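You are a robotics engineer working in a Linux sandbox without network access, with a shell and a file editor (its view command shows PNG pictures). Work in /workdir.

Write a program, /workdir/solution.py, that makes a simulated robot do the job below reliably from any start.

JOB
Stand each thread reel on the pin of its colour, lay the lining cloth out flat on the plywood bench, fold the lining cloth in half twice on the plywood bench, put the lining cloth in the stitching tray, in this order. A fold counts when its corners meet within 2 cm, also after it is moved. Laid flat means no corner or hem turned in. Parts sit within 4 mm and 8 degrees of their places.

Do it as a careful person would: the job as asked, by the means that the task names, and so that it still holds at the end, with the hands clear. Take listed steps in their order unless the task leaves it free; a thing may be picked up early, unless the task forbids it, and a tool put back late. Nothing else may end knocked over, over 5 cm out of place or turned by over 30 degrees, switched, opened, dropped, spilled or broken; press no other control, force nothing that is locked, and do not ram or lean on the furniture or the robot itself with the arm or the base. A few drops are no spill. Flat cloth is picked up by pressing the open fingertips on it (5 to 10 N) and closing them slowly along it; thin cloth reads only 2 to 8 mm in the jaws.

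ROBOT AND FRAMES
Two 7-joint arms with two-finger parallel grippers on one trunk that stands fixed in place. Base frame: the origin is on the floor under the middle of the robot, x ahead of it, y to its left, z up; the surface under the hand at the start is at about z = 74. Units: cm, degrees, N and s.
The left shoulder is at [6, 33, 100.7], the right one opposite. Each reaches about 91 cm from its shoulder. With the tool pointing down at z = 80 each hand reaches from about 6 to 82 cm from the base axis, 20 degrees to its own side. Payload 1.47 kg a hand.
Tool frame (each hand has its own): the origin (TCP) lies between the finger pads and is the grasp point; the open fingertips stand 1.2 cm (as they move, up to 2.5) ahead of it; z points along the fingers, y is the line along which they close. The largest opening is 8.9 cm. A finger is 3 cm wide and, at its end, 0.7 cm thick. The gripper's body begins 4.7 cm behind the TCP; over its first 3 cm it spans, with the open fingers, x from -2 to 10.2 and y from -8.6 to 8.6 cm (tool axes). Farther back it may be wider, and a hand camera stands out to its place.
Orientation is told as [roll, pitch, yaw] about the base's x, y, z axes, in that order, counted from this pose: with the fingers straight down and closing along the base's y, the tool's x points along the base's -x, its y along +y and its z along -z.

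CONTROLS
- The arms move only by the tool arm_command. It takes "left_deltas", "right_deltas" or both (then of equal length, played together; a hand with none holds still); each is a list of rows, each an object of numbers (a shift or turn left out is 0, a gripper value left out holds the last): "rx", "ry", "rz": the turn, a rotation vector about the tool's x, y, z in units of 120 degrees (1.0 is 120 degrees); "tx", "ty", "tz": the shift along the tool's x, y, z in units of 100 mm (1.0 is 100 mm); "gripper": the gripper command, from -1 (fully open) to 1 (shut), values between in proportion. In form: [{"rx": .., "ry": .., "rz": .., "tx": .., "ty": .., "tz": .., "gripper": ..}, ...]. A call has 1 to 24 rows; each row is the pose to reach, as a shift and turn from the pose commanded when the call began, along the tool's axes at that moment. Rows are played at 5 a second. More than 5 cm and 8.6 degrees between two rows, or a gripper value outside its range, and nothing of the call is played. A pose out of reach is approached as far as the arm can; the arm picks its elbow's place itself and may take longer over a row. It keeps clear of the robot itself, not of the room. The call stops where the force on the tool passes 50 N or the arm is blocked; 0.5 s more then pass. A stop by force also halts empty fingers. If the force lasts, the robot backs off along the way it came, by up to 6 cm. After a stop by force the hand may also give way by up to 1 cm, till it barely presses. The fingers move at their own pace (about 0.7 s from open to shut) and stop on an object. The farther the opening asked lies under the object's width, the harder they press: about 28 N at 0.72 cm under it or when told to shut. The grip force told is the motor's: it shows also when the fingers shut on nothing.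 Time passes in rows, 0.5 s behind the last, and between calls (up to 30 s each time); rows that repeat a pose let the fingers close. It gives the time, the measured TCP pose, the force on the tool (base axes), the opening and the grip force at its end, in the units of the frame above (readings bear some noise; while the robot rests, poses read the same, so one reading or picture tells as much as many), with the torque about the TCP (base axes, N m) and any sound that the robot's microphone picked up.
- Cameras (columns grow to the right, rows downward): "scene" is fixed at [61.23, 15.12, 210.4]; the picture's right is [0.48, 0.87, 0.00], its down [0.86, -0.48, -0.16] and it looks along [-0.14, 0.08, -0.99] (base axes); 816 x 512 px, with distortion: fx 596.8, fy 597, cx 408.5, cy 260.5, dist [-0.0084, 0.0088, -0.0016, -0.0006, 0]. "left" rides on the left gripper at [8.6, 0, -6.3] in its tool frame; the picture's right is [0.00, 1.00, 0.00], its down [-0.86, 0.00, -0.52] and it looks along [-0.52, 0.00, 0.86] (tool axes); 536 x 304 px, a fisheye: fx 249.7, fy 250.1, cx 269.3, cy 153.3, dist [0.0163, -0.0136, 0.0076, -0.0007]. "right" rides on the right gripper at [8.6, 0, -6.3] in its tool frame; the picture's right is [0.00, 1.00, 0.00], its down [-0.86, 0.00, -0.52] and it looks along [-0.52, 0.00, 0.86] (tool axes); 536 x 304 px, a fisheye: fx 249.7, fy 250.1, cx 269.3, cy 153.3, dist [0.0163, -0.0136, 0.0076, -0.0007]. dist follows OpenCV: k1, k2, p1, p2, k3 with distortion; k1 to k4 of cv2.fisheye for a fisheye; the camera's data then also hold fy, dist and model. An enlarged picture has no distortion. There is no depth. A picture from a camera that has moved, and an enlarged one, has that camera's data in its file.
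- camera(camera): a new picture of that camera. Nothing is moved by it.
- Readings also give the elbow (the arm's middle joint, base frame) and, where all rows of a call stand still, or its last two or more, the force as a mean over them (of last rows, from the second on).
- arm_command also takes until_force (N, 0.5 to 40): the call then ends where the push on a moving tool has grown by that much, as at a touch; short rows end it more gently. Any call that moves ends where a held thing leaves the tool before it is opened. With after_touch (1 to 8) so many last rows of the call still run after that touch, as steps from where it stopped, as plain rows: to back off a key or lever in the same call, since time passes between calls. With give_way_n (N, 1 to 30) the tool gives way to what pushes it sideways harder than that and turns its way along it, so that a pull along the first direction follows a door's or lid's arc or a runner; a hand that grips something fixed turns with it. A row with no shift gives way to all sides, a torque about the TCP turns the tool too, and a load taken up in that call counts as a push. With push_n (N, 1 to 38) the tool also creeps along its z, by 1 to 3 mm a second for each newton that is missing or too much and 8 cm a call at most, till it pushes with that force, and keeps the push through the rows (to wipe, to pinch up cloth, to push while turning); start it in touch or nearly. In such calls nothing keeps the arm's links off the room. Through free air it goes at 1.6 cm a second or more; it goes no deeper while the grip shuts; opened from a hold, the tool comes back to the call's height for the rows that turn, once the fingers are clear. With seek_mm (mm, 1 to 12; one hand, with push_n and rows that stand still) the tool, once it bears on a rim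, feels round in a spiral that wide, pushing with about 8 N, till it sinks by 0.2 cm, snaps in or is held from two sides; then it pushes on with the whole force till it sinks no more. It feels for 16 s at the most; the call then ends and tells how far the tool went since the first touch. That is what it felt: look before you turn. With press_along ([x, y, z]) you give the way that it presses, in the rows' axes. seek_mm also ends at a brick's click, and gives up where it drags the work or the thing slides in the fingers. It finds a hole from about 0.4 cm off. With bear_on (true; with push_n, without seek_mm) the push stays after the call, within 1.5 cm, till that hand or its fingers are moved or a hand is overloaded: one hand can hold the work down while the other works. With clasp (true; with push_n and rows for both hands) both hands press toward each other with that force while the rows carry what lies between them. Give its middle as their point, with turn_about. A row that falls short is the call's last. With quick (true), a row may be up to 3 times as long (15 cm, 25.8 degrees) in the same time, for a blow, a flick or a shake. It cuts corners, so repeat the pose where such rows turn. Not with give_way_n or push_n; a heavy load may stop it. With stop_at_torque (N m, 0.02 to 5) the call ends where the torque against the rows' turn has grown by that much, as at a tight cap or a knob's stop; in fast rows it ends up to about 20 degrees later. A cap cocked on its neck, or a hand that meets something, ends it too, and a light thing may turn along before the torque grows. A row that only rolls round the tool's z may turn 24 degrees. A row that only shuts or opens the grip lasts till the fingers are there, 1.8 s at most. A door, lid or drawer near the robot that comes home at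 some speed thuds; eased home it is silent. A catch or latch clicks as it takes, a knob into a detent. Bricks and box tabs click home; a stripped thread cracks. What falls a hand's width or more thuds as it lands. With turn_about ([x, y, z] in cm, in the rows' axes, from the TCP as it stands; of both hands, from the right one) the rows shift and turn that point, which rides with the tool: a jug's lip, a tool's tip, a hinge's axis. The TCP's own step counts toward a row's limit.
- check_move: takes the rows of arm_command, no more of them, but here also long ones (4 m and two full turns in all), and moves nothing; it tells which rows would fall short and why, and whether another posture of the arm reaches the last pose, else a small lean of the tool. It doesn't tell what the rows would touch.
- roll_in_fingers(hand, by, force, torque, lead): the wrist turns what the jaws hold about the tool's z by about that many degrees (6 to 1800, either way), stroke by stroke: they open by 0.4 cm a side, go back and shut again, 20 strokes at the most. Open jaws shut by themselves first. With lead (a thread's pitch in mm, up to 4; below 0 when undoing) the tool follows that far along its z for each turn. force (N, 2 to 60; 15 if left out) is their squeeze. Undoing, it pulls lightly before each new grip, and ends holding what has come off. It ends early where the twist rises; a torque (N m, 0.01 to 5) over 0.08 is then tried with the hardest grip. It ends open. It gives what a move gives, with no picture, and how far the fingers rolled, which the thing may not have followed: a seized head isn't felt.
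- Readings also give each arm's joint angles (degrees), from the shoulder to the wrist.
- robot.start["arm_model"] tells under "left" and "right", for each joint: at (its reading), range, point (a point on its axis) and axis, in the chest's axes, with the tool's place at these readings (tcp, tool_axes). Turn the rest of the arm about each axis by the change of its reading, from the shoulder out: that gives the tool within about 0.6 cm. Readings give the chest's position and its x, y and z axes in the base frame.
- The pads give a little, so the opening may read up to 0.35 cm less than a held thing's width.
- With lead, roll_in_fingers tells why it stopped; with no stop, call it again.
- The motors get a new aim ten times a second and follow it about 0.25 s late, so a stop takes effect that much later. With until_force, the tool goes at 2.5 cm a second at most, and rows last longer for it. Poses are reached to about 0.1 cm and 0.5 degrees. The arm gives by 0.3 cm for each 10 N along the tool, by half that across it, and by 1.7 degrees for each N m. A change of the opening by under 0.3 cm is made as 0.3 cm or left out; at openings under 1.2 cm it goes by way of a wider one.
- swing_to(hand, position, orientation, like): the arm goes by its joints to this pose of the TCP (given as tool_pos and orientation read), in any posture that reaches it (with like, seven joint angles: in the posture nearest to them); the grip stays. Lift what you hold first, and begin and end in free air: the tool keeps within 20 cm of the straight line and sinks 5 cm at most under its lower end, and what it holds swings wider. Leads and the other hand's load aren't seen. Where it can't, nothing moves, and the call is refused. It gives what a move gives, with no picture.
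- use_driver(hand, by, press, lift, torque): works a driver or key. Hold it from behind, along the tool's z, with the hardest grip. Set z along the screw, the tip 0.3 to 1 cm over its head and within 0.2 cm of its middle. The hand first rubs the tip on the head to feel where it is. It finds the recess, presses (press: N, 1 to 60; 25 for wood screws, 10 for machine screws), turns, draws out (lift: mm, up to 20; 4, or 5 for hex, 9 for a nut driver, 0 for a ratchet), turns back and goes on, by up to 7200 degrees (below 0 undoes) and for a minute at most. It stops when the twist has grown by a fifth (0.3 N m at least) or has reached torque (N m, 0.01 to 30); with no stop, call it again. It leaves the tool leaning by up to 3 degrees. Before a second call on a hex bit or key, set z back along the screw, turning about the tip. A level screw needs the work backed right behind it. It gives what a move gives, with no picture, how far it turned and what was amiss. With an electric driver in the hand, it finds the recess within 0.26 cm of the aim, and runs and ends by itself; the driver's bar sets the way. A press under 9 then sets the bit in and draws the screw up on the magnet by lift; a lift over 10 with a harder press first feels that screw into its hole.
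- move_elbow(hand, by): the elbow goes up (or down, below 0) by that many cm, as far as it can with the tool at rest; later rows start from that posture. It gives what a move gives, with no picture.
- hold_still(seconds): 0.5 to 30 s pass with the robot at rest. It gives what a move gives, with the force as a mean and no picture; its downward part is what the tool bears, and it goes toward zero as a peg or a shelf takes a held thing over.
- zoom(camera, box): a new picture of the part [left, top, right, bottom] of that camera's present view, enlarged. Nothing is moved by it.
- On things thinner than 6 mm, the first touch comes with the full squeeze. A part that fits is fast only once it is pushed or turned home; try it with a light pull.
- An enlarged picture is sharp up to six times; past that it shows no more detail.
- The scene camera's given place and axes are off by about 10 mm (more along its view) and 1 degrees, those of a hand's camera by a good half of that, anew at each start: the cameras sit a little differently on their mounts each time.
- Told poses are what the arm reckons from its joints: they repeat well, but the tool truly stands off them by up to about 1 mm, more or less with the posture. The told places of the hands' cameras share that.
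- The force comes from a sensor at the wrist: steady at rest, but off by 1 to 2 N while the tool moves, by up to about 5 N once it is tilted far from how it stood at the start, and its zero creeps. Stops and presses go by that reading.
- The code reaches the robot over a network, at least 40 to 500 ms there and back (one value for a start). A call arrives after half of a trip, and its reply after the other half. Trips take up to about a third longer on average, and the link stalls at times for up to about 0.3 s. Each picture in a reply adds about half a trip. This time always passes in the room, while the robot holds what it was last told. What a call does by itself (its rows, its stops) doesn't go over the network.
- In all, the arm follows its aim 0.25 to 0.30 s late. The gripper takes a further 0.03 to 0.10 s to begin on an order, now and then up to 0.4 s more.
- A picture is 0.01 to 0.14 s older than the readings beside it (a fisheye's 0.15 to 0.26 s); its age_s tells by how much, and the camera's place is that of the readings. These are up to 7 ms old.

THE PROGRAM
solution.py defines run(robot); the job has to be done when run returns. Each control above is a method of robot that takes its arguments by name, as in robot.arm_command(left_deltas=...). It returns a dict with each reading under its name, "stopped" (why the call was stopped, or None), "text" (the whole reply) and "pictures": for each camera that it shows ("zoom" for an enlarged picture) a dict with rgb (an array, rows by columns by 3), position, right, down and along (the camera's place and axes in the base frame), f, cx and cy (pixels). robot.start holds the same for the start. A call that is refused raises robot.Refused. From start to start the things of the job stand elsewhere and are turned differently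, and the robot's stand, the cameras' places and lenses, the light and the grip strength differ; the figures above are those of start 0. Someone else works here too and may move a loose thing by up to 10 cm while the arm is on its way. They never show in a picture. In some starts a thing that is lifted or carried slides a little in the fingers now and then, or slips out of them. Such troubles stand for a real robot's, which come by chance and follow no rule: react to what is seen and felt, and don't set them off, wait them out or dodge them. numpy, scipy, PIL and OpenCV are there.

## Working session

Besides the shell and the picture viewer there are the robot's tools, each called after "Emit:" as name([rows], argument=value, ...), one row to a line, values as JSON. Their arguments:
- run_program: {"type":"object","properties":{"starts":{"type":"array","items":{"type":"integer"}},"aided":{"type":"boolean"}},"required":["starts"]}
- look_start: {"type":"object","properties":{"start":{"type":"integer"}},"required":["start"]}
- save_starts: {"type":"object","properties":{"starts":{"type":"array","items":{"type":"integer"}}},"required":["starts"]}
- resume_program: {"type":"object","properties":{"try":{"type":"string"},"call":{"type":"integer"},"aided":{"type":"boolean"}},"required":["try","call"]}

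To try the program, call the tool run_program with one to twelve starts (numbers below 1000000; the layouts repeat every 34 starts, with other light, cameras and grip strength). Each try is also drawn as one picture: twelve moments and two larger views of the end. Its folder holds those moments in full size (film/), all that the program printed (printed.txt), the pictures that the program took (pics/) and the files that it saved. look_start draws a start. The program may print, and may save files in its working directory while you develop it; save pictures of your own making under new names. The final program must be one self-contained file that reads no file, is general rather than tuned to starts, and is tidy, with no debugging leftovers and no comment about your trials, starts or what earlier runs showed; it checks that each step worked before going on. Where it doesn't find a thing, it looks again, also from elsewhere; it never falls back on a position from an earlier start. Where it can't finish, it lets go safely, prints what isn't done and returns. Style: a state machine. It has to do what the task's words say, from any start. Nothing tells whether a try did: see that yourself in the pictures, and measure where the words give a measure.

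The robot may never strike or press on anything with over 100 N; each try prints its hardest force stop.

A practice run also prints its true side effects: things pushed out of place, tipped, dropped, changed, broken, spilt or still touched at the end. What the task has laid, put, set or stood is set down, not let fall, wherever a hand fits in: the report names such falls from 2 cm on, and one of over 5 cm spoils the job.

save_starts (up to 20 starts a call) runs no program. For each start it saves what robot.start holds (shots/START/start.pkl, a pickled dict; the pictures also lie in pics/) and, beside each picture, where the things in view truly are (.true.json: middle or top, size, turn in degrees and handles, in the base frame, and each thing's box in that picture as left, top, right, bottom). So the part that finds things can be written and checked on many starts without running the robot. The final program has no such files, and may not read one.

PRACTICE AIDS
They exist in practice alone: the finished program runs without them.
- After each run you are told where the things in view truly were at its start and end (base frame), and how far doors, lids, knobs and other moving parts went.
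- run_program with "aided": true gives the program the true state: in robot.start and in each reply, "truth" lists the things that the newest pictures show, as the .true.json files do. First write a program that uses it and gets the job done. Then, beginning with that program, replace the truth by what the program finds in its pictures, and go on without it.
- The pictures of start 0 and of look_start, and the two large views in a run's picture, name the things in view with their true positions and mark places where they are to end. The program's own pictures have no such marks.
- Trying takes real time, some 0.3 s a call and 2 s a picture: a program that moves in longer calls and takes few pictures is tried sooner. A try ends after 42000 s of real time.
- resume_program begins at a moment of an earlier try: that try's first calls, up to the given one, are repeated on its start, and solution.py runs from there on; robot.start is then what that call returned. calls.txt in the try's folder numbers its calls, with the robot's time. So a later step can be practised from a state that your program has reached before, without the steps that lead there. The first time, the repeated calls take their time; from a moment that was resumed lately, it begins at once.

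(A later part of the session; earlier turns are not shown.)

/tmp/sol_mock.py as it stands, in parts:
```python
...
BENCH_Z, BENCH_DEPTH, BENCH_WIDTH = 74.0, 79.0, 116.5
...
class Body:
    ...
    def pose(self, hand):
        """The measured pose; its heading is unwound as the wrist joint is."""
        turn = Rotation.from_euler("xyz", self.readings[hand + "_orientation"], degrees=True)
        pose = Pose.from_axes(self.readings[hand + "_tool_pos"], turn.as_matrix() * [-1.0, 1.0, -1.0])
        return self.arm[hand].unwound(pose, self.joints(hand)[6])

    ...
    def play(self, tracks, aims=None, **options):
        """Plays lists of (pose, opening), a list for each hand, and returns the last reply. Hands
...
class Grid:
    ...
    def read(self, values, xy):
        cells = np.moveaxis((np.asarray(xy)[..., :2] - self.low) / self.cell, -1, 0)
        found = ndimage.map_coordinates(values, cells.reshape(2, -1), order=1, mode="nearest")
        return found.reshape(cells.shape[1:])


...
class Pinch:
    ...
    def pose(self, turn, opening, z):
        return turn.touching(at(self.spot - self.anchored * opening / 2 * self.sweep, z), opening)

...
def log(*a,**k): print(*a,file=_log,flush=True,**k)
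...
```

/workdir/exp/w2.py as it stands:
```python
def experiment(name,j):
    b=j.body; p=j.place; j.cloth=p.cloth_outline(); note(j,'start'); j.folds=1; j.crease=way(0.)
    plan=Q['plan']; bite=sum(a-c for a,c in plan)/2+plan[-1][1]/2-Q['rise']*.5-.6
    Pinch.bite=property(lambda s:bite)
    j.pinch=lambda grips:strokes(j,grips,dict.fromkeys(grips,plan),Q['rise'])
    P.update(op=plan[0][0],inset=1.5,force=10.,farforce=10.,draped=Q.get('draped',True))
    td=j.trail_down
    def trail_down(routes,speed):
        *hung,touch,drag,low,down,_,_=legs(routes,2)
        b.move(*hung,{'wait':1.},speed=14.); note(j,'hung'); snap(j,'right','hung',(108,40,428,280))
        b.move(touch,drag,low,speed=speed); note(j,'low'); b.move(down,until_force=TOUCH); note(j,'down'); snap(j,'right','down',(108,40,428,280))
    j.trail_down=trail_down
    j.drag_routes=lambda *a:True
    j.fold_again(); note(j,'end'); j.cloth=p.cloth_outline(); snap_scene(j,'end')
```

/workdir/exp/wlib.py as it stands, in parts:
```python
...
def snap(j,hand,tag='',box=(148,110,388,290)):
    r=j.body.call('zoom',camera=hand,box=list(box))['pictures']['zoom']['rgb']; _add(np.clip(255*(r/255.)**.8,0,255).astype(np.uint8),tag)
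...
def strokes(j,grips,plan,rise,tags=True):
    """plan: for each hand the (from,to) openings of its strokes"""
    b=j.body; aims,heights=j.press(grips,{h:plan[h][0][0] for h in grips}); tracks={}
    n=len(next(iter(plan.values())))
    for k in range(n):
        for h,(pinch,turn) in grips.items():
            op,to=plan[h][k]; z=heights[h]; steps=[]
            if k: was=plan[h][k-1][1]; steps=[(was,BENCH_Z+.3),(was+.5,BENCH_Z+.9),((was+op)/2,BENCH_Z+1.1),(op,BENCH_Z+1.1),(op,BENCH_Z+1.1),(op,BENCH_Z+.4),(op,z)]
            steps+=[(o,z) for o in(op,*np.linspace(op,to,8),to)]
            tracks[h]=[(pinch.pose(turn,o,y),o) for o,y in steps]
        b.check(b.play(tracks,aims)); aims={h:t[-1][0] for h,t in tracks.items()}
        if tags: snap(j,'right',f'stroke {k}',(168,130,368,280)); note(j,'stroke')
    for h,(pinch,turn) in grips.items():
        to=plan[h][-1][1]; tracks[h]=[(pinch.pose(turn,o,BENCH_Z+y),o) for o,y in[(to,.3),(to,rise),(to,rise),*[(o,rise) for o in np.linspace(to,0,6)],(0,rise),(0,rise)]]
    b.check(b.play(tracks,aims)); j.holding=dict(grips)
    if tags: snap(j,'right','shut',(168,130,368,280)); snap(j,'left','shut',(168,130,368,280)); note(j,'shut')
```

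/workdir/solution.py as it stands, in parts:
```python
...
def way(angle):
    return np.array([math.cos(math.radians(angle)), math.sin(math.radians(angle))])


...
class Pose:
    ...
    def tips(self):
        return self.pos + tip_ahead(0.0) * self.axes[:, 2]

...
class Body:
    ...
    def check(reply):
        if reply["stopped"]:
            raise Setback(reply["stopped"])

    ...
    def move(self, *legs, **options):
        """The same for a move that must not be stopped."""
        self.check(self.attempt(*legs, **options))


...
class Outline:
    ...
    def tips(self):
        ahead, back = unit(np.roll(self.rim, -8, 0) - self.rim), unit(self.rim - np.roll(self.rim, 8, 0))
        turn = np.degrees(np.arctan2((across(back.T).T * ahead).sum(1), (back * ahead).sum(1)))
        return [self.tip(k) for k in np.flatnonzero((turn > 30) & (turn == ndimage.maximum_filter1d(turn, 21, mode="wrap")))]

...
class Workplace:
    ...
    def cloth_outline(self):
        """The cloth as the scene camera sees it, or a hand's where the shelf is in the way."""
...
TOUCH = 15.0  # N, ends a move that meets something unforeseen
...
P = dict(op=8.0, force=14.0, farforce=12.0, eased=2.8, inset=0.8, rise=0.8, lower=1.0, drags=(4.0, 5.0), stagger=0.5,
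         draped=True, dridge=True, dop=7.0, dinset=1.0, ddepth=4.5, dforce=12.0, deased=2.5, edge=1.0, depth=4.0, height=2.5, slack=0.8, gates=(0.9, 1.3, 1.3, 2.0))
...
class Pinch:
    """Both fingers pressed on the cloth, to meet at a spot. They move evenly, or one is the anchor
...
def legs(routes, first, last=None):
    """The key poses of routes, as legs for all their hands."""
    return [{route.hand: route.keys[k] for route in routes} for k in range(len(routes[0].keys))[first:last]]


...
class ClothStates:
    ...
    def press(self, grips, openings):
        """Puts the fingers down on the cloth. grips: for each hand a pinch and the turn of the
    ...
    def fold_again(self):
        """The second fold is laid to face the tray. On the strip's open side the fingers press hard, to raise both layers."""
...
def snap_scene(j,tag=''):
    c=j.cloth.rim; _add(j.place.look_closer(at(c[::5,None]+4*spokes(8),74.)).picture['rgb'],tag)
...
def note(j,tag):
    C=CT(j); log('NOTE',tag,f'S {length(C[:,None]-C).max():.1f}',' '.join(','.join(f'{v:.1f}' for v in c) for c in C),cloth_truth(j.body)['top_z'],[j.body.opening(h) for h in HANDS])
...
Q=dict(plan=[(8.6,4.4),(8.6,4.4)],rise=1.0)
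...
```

```bash
cd /workdir; cat src/a_head.py src/z_main.py; sed -n 1,110p src/b_arm.py; cat exp/res.py exp/q.py dev/z.sh dev/last.sh exp/x12.py; cat exp/dbg.py
```

```text
import itertools
import math
from collections import Counter
from contextlib import suppress
from dataclasses import dataclass, replace
from functools import cached_property

import cv2
import numpy as np
from scipy import ndimage
from scipy.interpolate import BPoly
from scipy.optimize import least_squares
from scipy.spatial.transform import Rotation

HANDS = ("left", "right")
SIDE = {"left": 1.0, "right": -1.0}
OTHER = {"left": "right", "right": "left"}
UP = np.array([0.0, 0.0, 1.0])
MAX_OPENING = 8.9

# Sizes of the things of the job, in cm.
BENCH_Z, BENCH_DEPTH, BENCH_WIDTH = 74.0, 79.0, 116.5
BOARD_HALF, BOARD_THICKNESS = (15.0, 4.0), 0.9
REEL_RADIUS, REEL_HEIGHT, BORE_RADIUS = 1.5, 5.6, 0.46
TRAY_HALF, TRAY_RIM_Z, TRAY_FLOOR_Z = (14.0, 19.0), 77.5, 74.5
TRAY_BAY, TRAY_BAY_HALF = (0.0, -3.5), (13.0, 14.5)
BAY_TO_OUTSIDE = (14.0, 22.5, 14.0, 15.5)  # the second is over the pins
PIN_ROW, PIN_SPACING, PIN_TOP_Z = 14.7, 5.4, 79.5
DISC_RADIUS, DISC_Z = 2.2, 76.0
SEATED_TOP_Z = DISC_Z + REEL_HEIGHT
CLOTH_SIDES, CLOTH_THICKNESS = (37.1, 43.0), 0.2
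COLOURS = ("pink", "black", "white", "blue", "yellow")


def unit(v):
    v = np.asarray(v, float)
    return v / np.maximum(np.linalg.norm(v, axis=-1, keepdims=True), 1e-9)


def length(v):
    return np.linalg.norm(np.asarray(v, float), axis=-1)


def wrap(angle):
    return (angle + 180.0) % 360.0 - 180.0


def bearing(v):
    return math.degrees(math.atan2(v[1], v[0]))


def way(angle):
    return np.array([math.cos(math.radians(angle)), math.sin(math.radians(angle))])


def across(v):
    return np.array([-v[1], v[0]])


def at(xy, z):
    """Points of the plan, put at a height."""
    xy = np.asarray(xy, float)[..., :2]
    return np.concatenate([xy, np.broadcast_to(np.asarray(z, float)[..., None], xy.shape[:-1] + (1,))], -1)


def turning(vector):
    """The matrix of a rotation vector in degrees."""
    return cv2.Rodrigues(np.radians(np.asarray(vector, float)))[0]


def spokes(count):
    angles = np.arange(count) * 2 * np.pi / count
    return np.column_stack([np.cos(angles), np.sin(angles)])


# ---------------------------------------------------------------- the state machine

MOST_STATES, MOST_SETBACKS, MOST_SECONDS = 400, 40, 3000.0
CLOTH_STEPS = ("laid out flat", "folded once", "folded twice", "in the stitching tray")


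class Job(ReelStates, ClothStates):
    """Each state does one step, checks it and returns the next state. A setback leads to the
    fallback state of the present part of the job."""

    def __init__(self, robot):
        self.body = Body(robot)
        self.place = Workplace(self.body)
        self.fallback = self.survey
        self.tries = Counter()
        self.colour = self.hand = self.tilt = self.spot = self.lying = None
        self.last_seen = at(self.place.corner + [25.0, 95.0], BENCH_Z)
        self.gripping, self.barred = False, []
        self.cloth = self.crease = None
        self.holding = {}
        self.folds = self.cloth_steps = self.lifted_area = 0
        self.laid_away = False

    def run(self):
        state = self.survey
        for _ in range(MOST_STATES):
            if not state or self.tries["setbacks"] > MOST_SETBACKS or self.body.readings["time_s"] > MOST_SECONDS:
                break
            try:
                state = self.enter(state)
            except (Setback, self.body.robot.Refused):
                self.tries["setbacks"] += 1
                state = self.fallback
        if state:
            self.give_up()
        for colour in set(COLOURS) - self.place.seated:
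            print(f"Not done: the {colour} reel is not on its pin.")
        for step in CLOTH_STEPS[self.cloth_steps:]:
            print(f"Not done: the lining cloth is not {step}.")

    def enter(self, state):
        return state()

    def give_up(self):
        """Sets down what a hand holds and takes both hands up."""
        body = self.body
        holders = [self.hand] if self.gripping else list(self.holding)
        with suppress(Setback, body.robot.Refused):
            if holders:
                body.attempt({hand: body.pose(hand).at_height(BENCH_Z + 3.5) for hand in holders}, until_force=3)
            body.attempt({"open": dict.fromkeys(HANDS, PINCH_OPENING), "wait": 0.8})
            for hand in HANDS:
                body.withdraw(hand, TRAVEL_Z, self.place.furniture())


def run(robot):
    Job(robot).run()


# ---------------------------------------------------------------- arm model

# The stretched right arm, seen from its shoulder; the left one is its mirror image.
JOINT_POINTS = np.array([[0, 0, 0], [0, 0, 0], [0, 0, 29.3], [5.25, 0, 29.3],
                         [-2.5, 0, 63.55], [-2.5, 0, 63.55], [-10.1, 0, 73.25]])
TCP_POINT = np.array([-10.1, 0, 88.25])
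JOINT_LOW = np.array([-168, -62, -80, 22, -168, -88, -168])
JOINT_HIGH = np.array([168, 112, 80, 172, 168, 170, 168])
# Balls that cover the links: link, middle, radius.
ARM_BALLS = np.array([
    [0, 0, 0, -14, 6.5], [0, 0, 0, -6, 6.5], [1, 0, 6, 0, 7], [1, 0, 5, 9, 6], [1, 0, 0, 17, 6], [2, 2, 1, 24, 6], [2, 5.25, 2, 29.3, 6],
    [3, 5.25, -7, 29.3, 6], [3, 1, -7, 34, 5.5], [3, -2.5, -4, 38, 5.5], [3, -2.5, 0, 42, 5.5],
    [4, -2.5, 0, 48, 5], [4, -2.5, -3.5, 54, 4], [4, -2.5, -6, 59, 4], [4, -2.5, -5, 63.55, 5],
    [5, -2.5, 0, 63.55, 5], [5, -2.5, 5, 63.55, 5], [5, -10.1, 4, 63.55, 5], [5, -10.1, 0, 64.5, 5],
    [5, -10.1, 0, 70, 5]])
UPPER_ARM = 10  # so many of them reach to just past the elbow
# Balls that cover the gripper and its camera, in the tool's frame.
HAND_BALLS = np.array([
    [0, 0, -13, 4.2], [0, 2.6, -9.5, 3], [0, -2.6, -9.5, 3], [0, 0, -6.7, 2.2],
    [5.5, 0, -12, 1.8], [8.8, 0, -10, 1.8], [9.0, 1.0, -7.0, 2.2], [9.0, -1.0, -7.0, 2.2], [-4, 0, -13, 3.2]])
# The same for a finger: x, out from its pad, back from its tip, radius.
FINGER_BALLS = np.array([
    [1.05, 0.35, 0.5, 0.55], [-1.05, 0.35, 0.5, 0.55], [0, 0.35, 0.5, 0.55],
    [0.9, 0.6, 1.9, 0.75], [-0.9, 0.6, 1.9, 0.75], [0.7, 0.9, 3.4, 1.0], [-0.7, 0.9, 3.4, 1.0],
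    [0, 1.3, 4.9, 1.5], [0.9, 2.6, 6.2, 1.6], [-0.9, 2.6, 6.2, 1.6]])


@dataclass(frozen=True)
class Pose:
    """A tool pose. heading: the bearing of the camera's side with the fingers down.
    lean: the way in which the fingers are then tipped, as long as the angle in degrees."""
    pos: np.ndarray
    heading: float
    lean: tuple = (0.0, 0.0)

    @cached_property
    def axes(self):
        c, s = way(self.heading)
        upright = np.array([[c, s, 0.0], [s, -c, 0.0], [0.0, 0.0, -1.0]])
        return turning([self.lean[1], -self.lean[0], 0.0]) @ upright

    @staticmethod
    def tilted(pos, heading, tilt=0.0):
        return Pose(np.asarray(pos, float), heading, tuple(tilt * way(heading)))

    @staticmethod
    def from_axes(pos, axes):
        lean = unit(axes[:2, 2]) * math.degrees(math.acos(np.clip(-axes[2, 2], -1, 1)))
        return Pose(np.asarray(pos, float), bearing(axes[:, 0] @ turning([lean[1], -lean[0], 0.0])), tuple(lean))

    def to(self, pos):
        return replace(self, pos=np.asarray(pos, float))

    def shifted(self, by):
        by = np.asarray(by, float)
        return self.to(self.pos + (by if len(by) == 3 else at(by, 0.0)))

    def raised(self, by):
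        return self.shifted(by * UP)

    def at_height(self, z):
        return self.to(at(self.pos, z))

    def touching(self, point, opening=0.0):
        """The same turn, with the fingertips over a point and their lowest corner at its height."""
        x, y, z = self.axes.T
        return self.to(point + (1.5 * abs(x[2]) + (opening / 2 + 0.7) * abs(y[2])) * UP - tip_ahead(opening) * z)

    def turned(self, angle, about):
        """Turned about an upright line through a point."""
        turn = turning(angle * UP)
        return Pose(about + turn @ (self.pos - about), self.heading + angle, tuple(turn[:2, :2] @ self.lean))

    def leaning(self, by):
        return replace(self, lean=tuple(np.add(self.lean, by)))

    @property
    def tips(self):
        return self.pos + tip_ahead(0.0) * self.axes[:, 2]

    def is_near(self, other):
        return length(self.pos - other.pos) < 1.0 and np.abs(self.axes - other.axes).max() < 0.2

    def blend(self, other, t):
        lean = np.array(self.lean) * (1 - t) + np.array(other.lean) * t
        return Pose(self.pos * (1 - t) + other.pos * t,
                    self.heading * (1 - t) + other.heading * t, tuple(lean))


def tip_ahead(opening):
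    """How far the fingertips stand ahead of the TCP; they swing on links of 5.5 cm."""
    return np.sqrt(5.5 ** 2 - (np.asarray(opening) / 2 - 0.9) ** 2) - 3.0


class Arm:
    """Kinematics of one arm, for many postures (rows of joint angles) at once."""

    def __init__(self, hand, chest):
        self.side = SIDE[hand]
        self.shoulder = np.asarray(chest) + [6.0, 33.0 * self.side, 0.0]

    def outward(self, pos):
        return bearing(np.asarray(pos)[:2] - self.shoulder[:2])

    def unwound(self, pose, roll=0.0):
        """The same pose, with its heading within half a turn of where a roll of the wrist points."""
        near = self.outward(pose.pos) + self.side * roll
        return replace(pose, heading=near + wrap(pose.heading - near))

MOMENTS={'035_54:214': {'cams': {'scene': [[0.22043299486759615, -0.3550772660483711, 0.4424832158203254, 0.3586561301137584, 0.9675744669912706, -0.2493565285961421, 0.18512200081490748], [4.8948140144348145, 0.16216659545898438, -0.2533144950866699]], 'left': [[-0.3166910548586453, -0.052669923252704115, -0.13637172590731061, -0.03439784764310739, 0.33912569828910283, -0.11908812813830288, -0.02241302763852047], [5.0126800537109375, 0.1750936508178711, -0.3259315490722656]], 'right': [[0.05265500485750687, -0.044130326772984424, 0.8306796474143948, -0.3712822376145223, -0.33639716904266276, 0.7187610584525779, 0.16710556901437476], [4.993870258331299, 0.1497044563293457, -0.32964658737182617]]}, 'corner': [25.0, -57.5], 'tray': [53.54815093109147, -31.50142484233475, 252.96919265753937], 'board': [46.5, 39.5, 168.0], 't': 482.4}, '035_93:182': {'cams': {'scene': [[0.3304476358904907, 0.4821248492656807, 0.6748902995162331, -0.7970148308191853, -0.28327399554543947, 1.3024038164120548, 0.17090015247492568], [4.947845458984375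, 0.062131404876708984, -0.22957468032836914]], 'left': [[-0.3341664546879177, -0.06779566708673448, -0.42858091340537013, 0.20196311324037455, 0.09625833235748868, 0.31010081627975833, 0.10623061454298302], [4.894869327545166, 0.17612934112548828, -0.31287240982055664]], 'right': [[-0.10783043936141506, -0.4654520571298064, -0.31974551706459503, -0.6503885457080771, 0.7161676675657503, 0.8608204052150289, 0.2663308356065447], [5.006730556488037, 0.14884567260742188, -0.3067302703857422]]}, 'corner': [20.0, -62.0], 'tray': [61.83581770681502, -39.402380207342716, 259.39223174898507], 'board': [42.5, 36.0, 177.0], 't': 405.1}, '035_60:223': {'cams': {'scene': [[0.2623246521691955, 0.22589984466121704, -0.9395831283048236, 0.2208688826663211, 0.5018837729529452, 0.8493368858364111, -0.3095966169731269], [4.940126895904541, 0.10668420791625977, -0.2602829933166504]], 'left': [[0.13383782101050937, 0.05730362698435521, -0.3509025584765231, -0.2655622674539136, -0.18251522915648102, 0.1249647923205012, 0.07610065348861456], [5.003892421722412, 0.0912485122680664, -0.2682638168334961]], 'right': [[0.1800994165433404, 0.4267138758923428, -0.6678846027655043, -0.3067255119769834, -0.2968606091902107, -0.1324664398179537, -0.3721987553171732], [5.111556053161621, 0.09255123138427734, -0.2601323127746582]]}, 'corner': [25.0, -52.5], 'tray': [57.654865588575525, -25.647869967590292, 322.39335213053846], 'board': [44.0, 45.5, 165.0], 't': 539.0}, '035_37:221': {'cams': {'scene': [[-0.382197112594392, 0.21391488216668605, 1.0899340621468359, 0.3084475458441536, -0.45352104741728466, 0.2471589259263505, 0.1903622730041885], [5.11423921585083, 0.1639547348022461, -0.32277345657348633]], 'left': [[-0.7579496202425925, -0.15082317279107657, 0.7454969797859736, -0.3091608158584396, 0.30661266037242696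, -0.0445626257116484, 0.14412680795408225], [5.064444065093994, 0.12851905822753906, -0.3019247055053711]], 'right': [[-0.06213441340877511, -0.42575417543977434, 0.18233479940542777, -0.4197535976632633, 0.432260238918482, -0.2904259111195321, -0.3694437339128486], [5.01716423034668, 0.21227359771728516, -0.3352069854736328]]}, 'corner': [20.0, -57.5], 'tray': [56.37475762472631, -28.984090347678954, 21.698425303003155], 'board': [39.5, 39.5, 0.0], 't': 519.9}}
class _Proxy:
    def __init__(s,r,start): s._r,s.start=r,start
    def __getattr__(s,k): return getattr(s._r,k)
def resumed(robot):
    st=dict(robot.start); st.update(robot.hold_still(seconds=.5)); pics={}
    for c in('left','right','scene'):
        r=robot.camera(camera=c); pics[c]=r['pictures'][c]
    st['pictures']=pics; st['truth']=r.get('truth',[])
    name=min(MOMENTS,key=lambda k:abs(MOMENTS[k]['t']+2-st['time_s'])); M=MOMENTS[name]; log('MOMENT',name,st['time_s'])
    global find_bench,_t0
    _t0=_time.time()
    fb=find_bench; find_bench=lambda v:np.array(M['corner'])
    j=Job(_Proxy(robot,st)); p=j.place; find_bench=fb
    for c,(e,w) in M['cams'].items(): p.cameras[c].error=np.array(e); p.cameras[c].wood=np.array(w,np.float32)
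    p.doubt=0.; p.tray=Frame(np.array(M['tray'][:2]),M['tray'][2]); p.board=M['board'] and Frame(np.array(M['board'][:2]),M['board'][2])
    for t in truth(j.body,'stitching tray'):
        if 'centre' in t and length(np.array(t['centre'][:2])-p.tray.centre)>1.5: log('TRAY MOVED',t)
    for c,t in zip(COLOURS,truth(j.body,'thread reel')):
        if t['centre'][2]>78.5: p.seated=set(COLOURS)
        else: p.standing[c]=np.array(t['centre'])+[0,0,2.8]
    _json.dump({k:v for k,v in M.items() if k!='t'},open('calib.json','w'))
    j.begin_cloth(); _cloth[0]=1
    return name,j
def CT(j): return np.array(cloth_truth(j.body)['own_corners'])
def run(robot):
    try: experiment(*resumed(robot))
    except _Watchdog: print('WATCHDOG')
    except Exception: log('CRASH',_tb.format_exc()); print(_tb.format_exc()[-600:])
Q=dict(plan=[(8.6,4.4),(8.6,4.4)],rise=1.0)
#!/bin/bash
cd /workdir; echo "Q=dict($2)" > exp/q.py; ./build.sh exp/dbg.py exp/res.py exp/wlib.py exp/q.py exp/$1.py
#!/bin/bash
cd /workdir; d=$(ls -d runs/* | tail -1); echo $d $(date +%H:%M); grep -E "PINCH|LOOK|SETB|CRASH|Error|NOTE" $d/log.txt | sed -E 's/(uneven \S+ folds \S+).*/\1/' | cut -c1-170 | uniq | tail -${1:-12}; cp $d/sheet.png tmp/a.png

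LIMIT[:]=[2600,3000]
_rng=np.random.default_rng()
_c=lambda *a:a[_rng.integers(len(a))]
def draw():
    c=_c
    P.update(op=c(8.,8.6),inset=c(.5,1.),stagger=c(.3,.8),draped=c(True,True,False),dop=c(7.,8.),dridge=True)
    log('PARAM',{k:P[k] for k in('op','inset','stagger','draped','dop')})
_look=Job.look_at_cloth
def _look2(self):
    n=_look(self)
    if n is None: log('DONE'); n=self.lift_cloth
    if n==self.fold_once: draw()
    return n
_look2.__name__='look_at_cloth'
Job.look_at_cloth=_look2
P['gates']=(.9,1.5,2.0,2.5)
MOST_SECONDS=9000


import time as _time, json as _json, traceback as _tb
np.set_printoptions(precision=2,suppress=True,linewidth=200)
_t0=_time.time()
_log=open('log.txt','w')
_n=[0]
LIMIT=[3300,900]
class _Watchdog(BaseException): pass
_states=[0]; _cloth=[0]
def log(*a,**k): print(*a,file=_log,flush=True,**k)
def truth(b,name): return [t for t in b.readings.get('truth',[]) if t['name']==name]
def cloth_truth(b):
    c=truth(b,'lining cloth')
    return c[0] if c else None
_jl=open('joints.jsonl','w')
_call=Body.call
def _logged(self,control,**a):
    if _time.time()-_t0>LIMIT[0] or _n[0]>LIMIT[1]:
        log('WATCHDOG'); raise _Watchdog()
    _n[0]+=1; before={h:self.joints(h) for h in HANDS}
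    try: r=_call(self,control,**a)
    except self.robot.Refused as e:
        log(f'  #{_n[0]} REFUSED',e); raise
    _jl.write(_json.dumps({'n':_n[0],'control':control,'args':a,**{k:v for k,v in r.items() if k not in('pictures',)}})+'\n'); _jl.flush()
    if control in('camera','zoom'):
        log(f"  #{_n[0]} {control} {a['camera']}")
        for p in r['pictures'].values(): p['n']=_n[0]
        return r
    s=f"  #{_n[0]} [{r.get('time_s',0):.1f}s real {_time.time()-_t0:.0f} cpu {_time.process_time():.0f}] {control[:5]} { {k:v for k,v in a.items() if isinstance(v,(int,float))} or ''}"
    for h in HANDS:
        if h+'_deltas' in a or a.get('hand')==h:
            p=self.pose(h); s+=f" {h[0].upper()} {p.pos} h{p.heading:.0f} l{np.round(p.lean)} w{self.opening(h)} F{self.force(h)} T{np.round(np.array(r[h+'_wrist_torque'])@p.axes,2)}"
            if 'like' in a: s+=f" dq {np.abs(self.joints(h)-before[h]).max():.0f} off {np.abs(self.joints(h)-a['like']).max():.1f}"
    log(s)
    ex=[l for l in r['text'].split('\n') if not l.startswith(('left_','right_','chest','time_s','left joints','right joints','taken','stops so far','hardest'))]
    if ex: log('       ',' '.join(ex)[:260])
    c=cloth_truth(self)
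    if c and _cloth[0] and control=='arm_command': log('      C',' '.join(','.join(map(str,p)) for p in c['own_corners']),c['lies_open'],c['top_z'])
    return r
Body.call=_logged
_enter=Job.enter
def _entered(self,state):
    _states[0]+=1
    if _states[0]>600 or _time.time()-_t0>LIMIT[0]:
        log('WATCHDOG'); raise _Watchdog()
    log('STATE',state.__name__,*([self.colour,self.hand,self.tilt,self.spot] if 'reel' in state.__name__ else []))
    try: nxt=_enter(self,state)
    except (Setback,self.body.robot.Refused) as e:
        log('SETBACK',e); raise
    except Exception:
        log('CRASH',_tb.format_exc()); raise
    if state.__name__=='begin_cloth': _cloth[0]=1
    if state.__name__=='look_at_cloth':
        o=self.cloth; c=cloth_truth(self.body)
        log(f'  LOOK #{_n[0]} area {o.area:.0f} sides {o.sides} uneven {o.unevenness:.1f} folds {self.cloth_steps-1 if self.cloth_steps else None} stuck {self.tries["stuck"]}',c and (c['lies_open'],c['own_corners']))
    if state.__name__ in('survey','begin_cloth'):
        p=self.place
        for c in p.cameras.values(): log('CAM',c.name,c.error)
        log('PLACE',p.corner,p.tray,p.board,p.standing)
        _json.dump({'cams':{c.name:[c.error.tolist(),c.wood.tolist()] for c in p.cameras.values()},'corner':p.corner.tolist(),'tray':[*p.tray.centre,p.tray.yaw],'board':p.board and [*p.board.centre,p.board.yaw]},open('calib.json','w'))
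    if state.__name__=='find_reel': log('  LYING',self.lying,self.place.standing.get(self.colour))
    if self.body.readings.get('truth') and 'reel' in state.__name__ and state.__name__ not in('choose_reel','plan_reel'):
        log('  TRUTH',[(*t['centre'],t['tilt']) for t in truth(self.body,'thread reel')])
    return nxt
Job.enter=_entered
_pinch=Job.pinch
def _pinched(self,grips):
    _pinch(self,grips)
    for h,(p,t) in grips.items(): log(f'  PINCH {h} spot {p.spot} in {bearing(p.sweep):.0f} ridge {not p.anchored} open {p.opening} F {p.force} h{t.heading:.0f} lean {np.round(t.lean)} -> w {self.body.opening(h)}')
Job.pinch=_pinched
_trail=Job.trail_down
def _trailed(self,routes,speed):
    r=routes[0]; d=r.keys[-3].tips-r.keys[-7].tips
    log(f'  TRAIL hands {len(routes)} dir {bearing(d):.0f} run {length(d[:2]):.0f}',*[f'{r.hand} {r.keys[-3].tips} h{r.keys[-3].heading:.0f} l{np.round(r.keys[-3].lean)}' for r in routes])
    _trail(self,routes,speed)
Job.trail_down=_trailed
_run=run
def run(robot):
    try: _run(robot)
    except _Watchdog: print('WATCHDOG')
```

```bash
cd /workdir; python - <<'E'
import re
s=open('exp/w2.py').read()
old=s[s.index("    for h,(pinch,turn) in grips.items():\n        to=plan[h][-1][1]"):s.index("    if tags: snap(j,'right','shut'")]
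new='''    for steps in (lambda to:[(to,.3),(to+.4,rise),(to+.4,rise)],lambda to:[*[(o,rise) for o in np.linspace(to,0,7)],(0,rise),(0,rise)]):
        for h,(pinch,turn) in grips.items():
            tracks[h]=[(pinch.pose(turn,o,BENCH_Z+y),o) for o,y in steps(plan[h][-1][1])]
        r=b.play(tracks,aims); aims=None
        if r['stopped']: log('NOTE stop',r['stopped'][:80])
    j.holding=dict(grips)
'''
s=s.replace(old,new); open('exp/w2.py','w').write(s)
E
dev/z.sh w2 "plan=[(8.6,4.4),(8.6,4.4)],rise=1.0"
```

```text
Traceback (most recent call last):
  File "<stdin>", line 3, in <module>
ValueError: substring not found
```

Emit:
resume_program(try="035_start54", call=214, aided=true)

```text
start 54: the program ran to its end; ended at 510 s after 18 calls; force stops 0; side effects: lining is still touched; picture: runs/059_start54/film.png
truly, at the start (base frame, cm): stitching tray middle [53.5, -31.5, 76.7], turned -107.0 degrees; thread reel middle [48.2, 25.4, 76.8], turned 66.0 degrees; thread reel middle [65.4, 40.9, 76.8], turned 28.0 degrees; thread reel middle [46.1, 39.0, 77.7], turned -103.0 degrees; thread reel middle [52.1, 37.6, 77.7], turned -103.0 degrees; thread reel middle [55.7, 26.3, 76.8], turned 60.0 degrees; lining cloth middle [50.4, 6.6, 76.1], its own corners [[56.4, 12.8, 74.1], [61.0, 2.3, 74.1], [47.2, -4.9, 74.1], [38.3, 17.3, 74.1]], 28% lying open; plywood bench top [64.5, 0.7, 74.0], turned -90.0 degrees; stitching tray top [50.1, -30.4, 74.5], turned -107.0 degrees; reel board middle [46.1, 39.0, 74.4], turned -103.0 degrees
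truly, at the end (base frame, cm): stitching tray middle [53.5, -31.5, 76.7], turned -107.0 degrees; thread reel middle [55.7, 44.8, 76.8], turned 81.0 degrees; thread reel middle [65.4, 40.9, 76.8], turned 28.0 degrees; thread reel middle [46.1, 39.0, 77.7], turned -103.0 degrees; thread reel middle [52.1, 37.6, 77.7], turned -103.0 degrees; thread reel middle [51.9, 49.4, 76.8], turned 87.0 degrees; lining cloth middle [47.9, 10.4, 74.6], its own corners [[38.0, 25.4, 74.1], [37.1, -4.0, 74.1], [37.3, -4.1, 74.1], [37.9, 24.9, 74.1]], 40% lying open; plywood bench top [64.5, 0.7, 74.0], turned -90.0 degrees; stitching tray top [50.1, -30.4, 74.5], turned -107.0 degrees; reel board middle [46.1, 39.0, 74.4], turned -103.0 degrees
es})
    ~~~~~~~~~~^^^^^^^^^^^^^^^^^^^^^^^^^^^^^^^^^^^^^^^^^^^^^^
  File "solution.py", line 2478, in <lambda>
    j.pinch=lambda grips:strokes(j,grips,dict.fromkeys(grips,plan),Q['rise'])
                         ~~~~~~~^^^^^^^^^^^^^^^^^^^^^^^^^^^^^^^^^^^^^^^^^^^^^
  File "solution.py", line 2471, in strokes
    b.check(b.play(tracks,aims)); j.holding=dict(grips)
    ~~~~~~~^^^^^^^^^^^^^^^^^^^^^
  File "solution.py", line 392, in check
    raise Setback(reply["stopped"])
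<run_path>.Setback: stopped in row 4 (left hand): the held thing left the tool; the commanded pose is now the measured one
```

```bash
cd /workdir; dev/last.sh 14
```

```text
runs/059_start54 07:01
NOTE start S 37.9 37.5,29.1,74.1 37.3,-8.7,74.1 37.4,-8.8,74.1 37.4,28.7,74.1 74.5 [3.46, 3.52]
NOTE stroke S 33.5 37.9,27.2,74.1 37.1,-6.2,74.1 37.2,-6.3,74.1 37.8,26.8,74.1 77.2 [4.13, 4.22]
NOTE stroke S 29.4 38.1,25.4,74.1 37.2,-3.9,74.1 37.3,-4.0,74.1 38.0,25.0,74.1 78.0 [4.19, 4.19]
CRASH Traceback (most recent call last):
```

View /workdir/tmp/a.png

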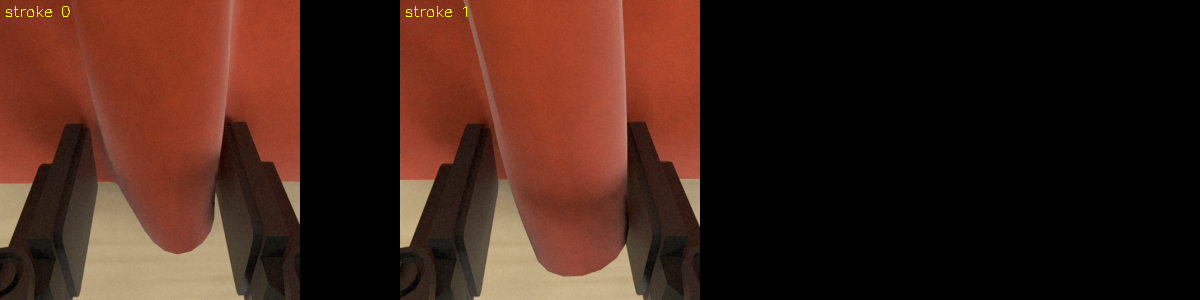

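```bash
cd /workdir; cat > exp/w2.py <<'E'
def strokes(j,grips,plan,rise,tags=True):
    """plan: for each hand the (from,to) openings of its strokes"""
    b=j.body; aims,heights=j.press(grips,{h:plan[h][0][0] for h in grips}); tracks={}
    n=len(next(iter(plan.values())))
    for k in range(n):
        for h,(pinch,turn) in grips.items():
            op,to=plan[h][k]; z=heights[h]; steps=[]
            if k: was=plan[h][k-1][1]; steps=[(was,BENCH_Z+.3),(was+.5,BENCH_Z+.9),((was+op)/2,BENCH_Z+1.1),(op,BENCH_Z+1.1),(op,BENCH_Z+1.1),(op,BENCH_Z+.4),(op,z)]
            steps+=[(o,z) for o in(op,*np.linspace(op,to,8),to)]
            tracks[h]=[(pinch.pose(turn,o,y),o) for o,y in steps]
        b.check(b.play(tracks,aims)); aims={h:t[-1][0] for h,t in tracks.items()}
        if tags: note(j,'stroke')
    for steps in (lambda to:[(to,.3),(to+.4,rise),(to+.4,rise)],lambda to:[*[(o,rise) for o in np.linspace(to,0,7)],(0,rise),(0,rise)]):
        for h,(pinch,turn) in grips.items():
            tracks[h]=[(pinch.pose(turn,o,BENCH_Z+y),o) for o,y in steps(plan[h][-1][1])]
        r=b.play(tracks,aims); aims=None
        if r['stopped']: log('NOTE stop',r['stopped'][:80])
    j.holding=dict(grips)
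    if tags: snap(j,'right','shut',(168,130,368,280)); snap(j,'left','shut',(168,130,368,280)); note(j,'shut')
def experiment(name,j):
    b=j.body; p=j.place; j.cloth=p.cloth_outline(); note(j,'start'); j.folds=1; j.crease=way(0.)
    plan=Q['plan']; bite=sum(a-c for a,c in plan)/2+plan[-1][1]/2-Q['rise']*.5-.6
    Pinch.bite=property(lambda s:bite)
    j.pinch=lambda grips:strokes(j,grips,dict.fromkeys(grips,plan),Q['rise'])
    P.update(op=plan[0][0],inset=1.5,force=10.,farforce=10.,draped=Q.get('draped',True))
    td=j.trail_down
    def trail_down(routes,speed):
        *hung,touch,drag,low,down,_,_=legs(routes,2)
        b.move(*hung,{'wait':1.},speed=14.); note(j,'hung'); snap(j,'right','hung',(108,40,428,280))
        b.move(touch,drag,low,speed=speed); note(j,'low'); b.move(down,until_force=TOUCH); note(j,'down'); snap(j,'right','down',(108,40,428,280))
    j.trail_down=trail_down
    j.drag_routes=lambda *a:True
    j.fold_again(); note(j,'end'); j.cloth=p.cloth_outline(); snap_scene(j,'end')
E
dev/z.sh w2 "plan=[(8.6,4.4),(8.6,4.4)],rise=1.0"; grep -c "NOTE stop" solution.py
```

```text
1
```

Emit:
resume_program(try="035_start54", call=214, aided=true)

```text
start 54: the program ran to its end; ended at 527 s after 27 calls; force stops 0; side effects: none; picture: runs/060_start54/film.png
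truly, at the start (base frame, cm): stitching tray middle [53.5, -31.5, 76.7], turned -107.0 degrees; thread reel middle [48.2, 25.4, 76.8], turned 66.0 degrees; thread reel middle [65.4, 40.9, 76.8], turned 28.0 degrees; thread reel middle [46.1, 39.0, 77.7], turned -103.0 degrees; thread reel middle [52.1, 37.6, 77.7], turned -103.0 degrees; thread reel middle [55.7, 26.3, 76.8], turned 60.0 degrees; lining cloth middle [50.4, 6.6, 76.1], its own corners [[56.4, 12.8, 74.1], [61.0, 2.3, 74.1], [47.2, -4.9, 74.1], [38.3, 17.3, 74.1]], 28% lying open; plywood bench top [64.5, 0.7, 74.0], turned -90.0 degrees; stitching tray top [50.1, -30.4, 74.5], turned -107.0 degrees; reel board middle [46.1, 39.0, 74.4], turned -103.0 degrees
truly, at the end (base frame, cm): stitching tray middle [53.5, -31.5, 76.7], turned -107.0 degrees; thread reel middle [55.7, 44.8, 76.8], turned 81.0 degrees; thread reel middle [65.4, 40.9, 76.8], turned 28.0 degrees; thread reel middle [46.1, 39.0, 77.7], turned -103.0 degrees; thread reel middle [52.1, 37.6, 77.7], turned -103.0 degrees; thread reel middle [51.9, 49.4, 76.8], turned 87.0 degrees; lining cloth middle [47.9, 10.1, 74.4], its own corners [[38.0, 27.4, 74.1], [37.3, -6.2, 74.1], [37.5, -6.4, 74.1], [37.9, 27.0, 74.2]], 46% lying open; plywood bench top [64.5, 0.7, 74.0], turned -90.0 degrees; stitching tray top [50.1, -30.4, 74.5], turned -107.0 degrees; reel board middle [46.1, 39.0, 74.4], turned -103.0 degrees
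```

```bash
cd /workdir; dev/last.sh 14
```

```text
runs/060_start54 07:04
NOTE start S 37.9 37.5,29.1,74.1 37.3,-8.7,74.1 37.4,-8.8,74.1 37.4,28.7,74.1 74.5 [3.46, 3.52]
NOTE stroke S 33.6 37.9,27.2,74.1 37.3,-6.3,74.1 37.4,-6.4,74.1 37.8,26.7,74.1 77.2 [4.22, 4.19]
NOTE stroke S 29.4 37.9,25.3,74.1 37.3,-4.0,74.1 37.5,-4.1,74.1 37.8,24.9,74.1 78.4 [4.16, 4.19]
NOTE shut S 28.9 37.7,25.3,74.1 37.2,-3.5,74.1 37.3,-3.6,74.1 37.7,24.8,74.1 78.4 [1.44, 1.47]
NOTE end S 33.8 38.0,27.4,74.1 37.3,-6.2,74.1 37.5,-6.4,74.1 37.9,27.0,74.2 77.0 [8.67, 8.67]
```

View /workdir/tmp/a.png

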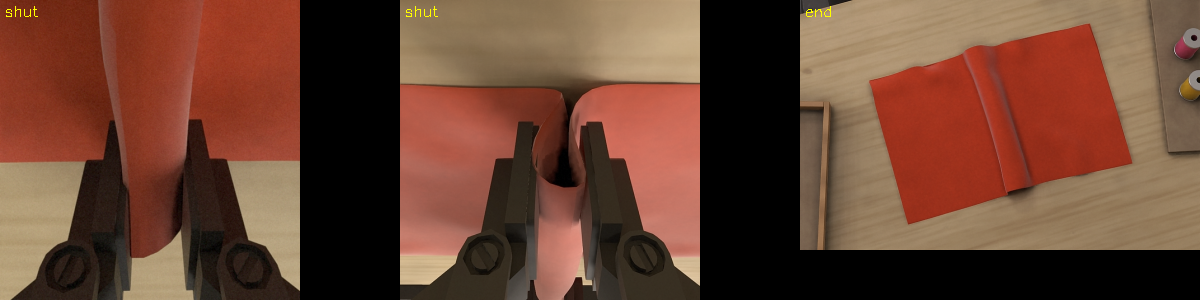

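```bash
cd /workdir; grep -E "^  #.*arm_c|^      C" runs/060_start54/log.txt | cut -c1-260 | tail -22
```

```text
  #6 [497.9s real 13 cpu 3] arm_c  L [57.45 10.07 82.7 ] h-0 l[-16.   0.] w8.64 F[ 0.8 -0.7  0.4] T[ 0.11 -0.1  -0.01] R [38.61 10.39 82.44] h-0 l[ 7. -0.] w8.58 F[-0.2 -0.3  0.4] T[0.06 0.03 0.01]
      C 37.5,29.1,74.1 37.3,-8.7,74.1 37.4,-8.8,74.1 37.4,28.7,74.1 0.51 74.5
  #7 [500.6s real 16 cpu 3] arm_c {'until_force': 15.0} L [57.36 10.08 77.46] h-0 l[-16.   0.] w8.64 F[ 0.4 -0.3  0.8] T[ 0.07 -0.04 -0.01] R [38.61 10.19 77.24] h-0 l[ 7. -0.] w8.58 F[ 0.  -0.1  0.6] T[ 0.04 -0.    0.  ]
      C 37.5,29.1,74.1 37.3,-8.7,74.1 37.4,-8.8,74.1 37.4,28.7,74.1 0.51 74.5
  #8 [501.8s real 19 cpu 3] arm_c  L [57.42 10.05 75.72] h-0 l[-16.   0.] w8.64 F[-0.1 -0.2  2.9] T[ 0.06 -0.02 -0.01] R [38.65 10.29 75.72] h-0 l[ 7. -0.] w8.64 F[-0.9 -1.6  5.2] T[ 0.02 -0.01 -0.02]
      C 37.5,29.1,74.1 37.3,-8.7,74.1 37.4,-8.8,74.1 37.4,28.7,74.1 0.51 74.5
  #9 [503.1s real 27 cpu 3] arm_c  L [57.54 10.02 75.69] h-0 l[-15.   0.] w8.64 F[ 1.2 -0.7  6.8] T[ 0.14  0.03 -0.02] R [38.67 10.32 75.68] h-0 l[ 7. -0.] w8.7 F[-1.9 -1.9  8.5] T[-0.11 -0.07 -0.  ]
      C 37.8,29.1,74.1 37.4,-8.6,74.1 37.5,-8.7,74.1 37.7,28.7,74.1 0.51 74.5
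  #10 [505.9s real 45 cpu 3] arm_c  L [57.92 10.03 76.71] h-0 l[-15.   0.] w4.22 F[ 0.7 -0.1  9.8] T[ 0.14 -0.01 -0.02] R [38.77 10.4  76.76] h-0 l[7. 0.] w4.19 F[ 1.1 -0.7  9.2] T[-0.06 -0.04 -0.03]
      C 37.9,27.2,74.1 37.3,-6.3,74.1 37.4,-6.4,74.1 37.8,26.7,74.1 0.46 77.2
  #11 [509.9s real 68 cpu 3] arm_c  L [57.96  9.95 76.72] h-0 l[-15.  -0.] w4.16 F[ 0.3 -0.8  9.4] T[0.09 0.02 0.01] R [38.75 10.45 76.75] h-1 l[8. 0.] w4.19 F[ 1.3 -0.5  9. ] T[-0.07 -0.04 -0.04]
      C 37.9,25.3,74.1 37.3,-4.0,74.1 37.5,-4.1,74.1 37.8,24.9,74.1 0.4 78.4
  #12 [511.1s real 74 cpu 3] arm_c  L [57.64 10.11 77.6 ] h-0 l[-16.   0.] w4.77 F[ 0.7 -0.8  0.4] T[ 0.15 -0.09 -0.01] R [38.52 10.15 77.47] h-1 l[ 7. -0.] w4.8 F[-0.2 -0.3  0.1] T[ 0.05  0.04 -0.  ]
      C 37.7,25.3,74.1 37.4,-4.0,74.1 37.5,-4.1,74.1 37.7,24.8,74.1 0.4 78.3
  #13 [514.6s real 97 cpu 3] arm_c  L [57.7  10.04 77.77] h-0 l[-15.   0.] w1.44 F[ 0.4 -0.6  0.4] T[ 0.08 -0.07 -0.  ] R [38.53 10.32 77.66] h0 l[7. 0.] w1.47 F[-0.2 -0.6  0.4] T[0.07 0.05 0.01]
      C 37.7,25.3,74.1 37.2,-3.5,74.1 37.3,-3.6,74.1 37.7,24.8,74.1 0.4 78.4
  #16 [515.9s real 109 cpu 3] arm_c  L [57.86 10.06 77.01] h-1 l[-16.  -0.] w1.44 F[ 0.2 -0.2  6.7] T[ 0.04 -0.04  0.03] R [38.59 10.37 76.88] h-1 l[7. 1.] w1.54 F[0.4 0.7 6.1] T[0.08 0.08 0.02]
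      C 38.0,25.4,74.1 37.3,-3.5,74.1 37.4,-3.6,74.1 38.0,25.0,74.2 0.4 77.6
  #17 [520.1s real 134 cpu 3] arm_c  L [57.41 10.19 90.58] h-0 l[-16.  -0.] w8.67 F[ 0.6 -0.6  0. ] T[ 0.11 -0.09 -0.01] R [38.54 10.11 90.41] h-0 l[ 7. -0.] w8.67 F[-0.4 -0.3 -0.2] T[0.05 0.07 0.01]
      C 38.0,27.4,74.1 37.3,-6.2,74.1 37.5,-6.4,74.1 37.9,27.0,74.2 0.46 77.0
```

```bash
cd /workdir; python - <<'E'
s=open('exp/w2.py').read()
s=s.replace("        if tags: note(j,'stroke')\n","""        if tags: note(j,'stroke')
        for h,(pinch,turn) in list(grips.items()):
            off=(b.pose(h).tips[:2]-pinch.spot)@pinch.sweep; log('NOTE off',h,round(off,2)); grips[h]=(replace(pinch,spot=pinch.spot+off*pinch.sweep),turn)
""").replace("b=j.body; aims,heights","grips=dict(grips); b=j.body; aims,heights").replace("r=b.play(tracks,aims); aims=None","r=b.play(tracks,aims); aims=None; note(j,'up')")
open('exp/w2.py','w').write(s)
E
dev/z.sh w2 "plan=[(8.6,4.4),(8.6,4.8)],rise=1.0"; grep -c "NOTE off" solution.py
```

```text
1
```

Emit:
resume_program(try="035_start54", call=214, aided=true)

```text
start 54: the program ran to its end; ended at 540 s after 32 calls; force stops 0; side effects: none; picture: runs/061_start54/film.png
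truly, at the start (base frame, cm): stitching tray middle [53.5, -31.5, 76.7], turned -107.0 degrees; thread reel middle [48.2, 25.4, 76.8], turned 66.0 degrees; thread reel middle [65.4, 40.9, 76.8], turned 28.0 degrees; thread reel middle [46.1, 39.0, 77.7], turned -103.0 degrees; thread reel middle [52.1, 37.6, 77.7], turned -103.0 degrees; thread reel middle [55.7, 26.3, 76.8], turned 60.0 degrees; lining cloth middle [50.4, 6.6, 76.1], its own corners [[56.4, 12.8, 74.1], [61.0, 2.3, 74.1], [47.2, -4.9, 74.1], [38.3, 17.3, 74.1]], 28% lying open; plywood bench top [64.5, 0.7, 74.0], turned -90.0 degrees; stitching tray top [50.1, -30.4, 74.5], turned -107.0 degrees; reel board middle [46.1, 39.0, 74.4], turned -103.0 degrees
truly, at the end (base frame, cm): stitching tray middle [53.5, -31.5, 76.7], turned -107.0 degrees; thread reel middle [55.7, 44.8, 76.8], turned 81.0 degrees; thread reel middle [65.4, 40.9, 76.8], turned 28.0 degrees; thread reel middle [46.1, 39.0, 77.7], turned -103.0 degrees; thread reel middle [52.1, 37.6, 77.7], turned -103.0 degrees; thread reel middle [51.9, 49.4, 76.8], turned 87.0 degrees; lining cloth middle [42.4, 1.7, 74.2], its own corners [[29.0, -5.6, 74.6], [32.8, -6.0, 74.1], [33.4, -6.2, 74.1], [31.1, -7.2, 74.1]], 29% lying open; plywood bench top [64.5, 0.7, 74.0], turned -90.0 degrees; stitching tray top [50.1, -30.4, 74.5], turned -107.0 degrees; reel board middle [46.1, 39.0, 74.4], turned -103.0 degrees
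```

```bash
cd /workdir; dev/last.sh 18
```

```text
runs/061_start54 07:11
NOTE start S 37.9 37.5,29.1,74.1 37.3,-8.7,74.1 37.4,-8.8,74.1 37.4,28.7,74.1 74.5 [3.46, 3.52]
NOTE stroke S 33.6 37.9,27.2,74.1 37.2,-6.3,74.1 37.4,-6.4,74.1 37.8,26.8,74.1 77.3 [4.22, 4.22]
NOTE off right 0.28
NOTE off left -0.16
NOTE stroke S 29.9 37.9,25.5,74.1 37.3,-4.2,74.1 37.4,-4.4,74.1 37.9,25.1,74.1 78.2 [4.64, 4.64]
NOTE off right 0.18
NOTE off left -0.14
NOTE up S 29.9 37.8,25.5,74.1 37.2,-4.3,74.1 37.4,-4.4,74.1 37.8,25.1,74.1 78.2 [5.15, 5.25]
NOTE up S 28.8 37.7,26.1,74.1 37.0,-2.7,74.1 37.1,-2.7,74.1 37.5,25.6,74.1 78.4 [0.32, 0.32]
NOTE shut S 28.8 37.7,26.1,74.1 37.0,-2.7,74.1 37.1,-2.7,74.1 37.5,25.6,74.1 78.4 [0.32, 0.32]
NOTE hung S 3.4 23.1,-1.4,73.2 24.9,-2.1,75.8 24.9,-2.1,76.0 23.5,-3.7,74.7 93.1 [0.32, 0.32]
NOTE low S 4.5 22.2,-3.7,74.6 26.0,-4.1,74.1 26.6,-4.3,74.1 24.4,-5.5,74.1 80.6 [0.32, 0.32]
NOTE down S 4.5 29.0,-5.6,74.6 32.8,-6.0,74.1 33.4,-6.2,74.1 31.2,-7.2,74.1 78.1 [0.32, 0.32]
NOTE end S 4.5 29.0,-5.6,74.6 32.8,-6.0,74.1 33.4,-6.2,74.1 31.1,-7.2,74.1 75.7 [3.46, 3.46]
```

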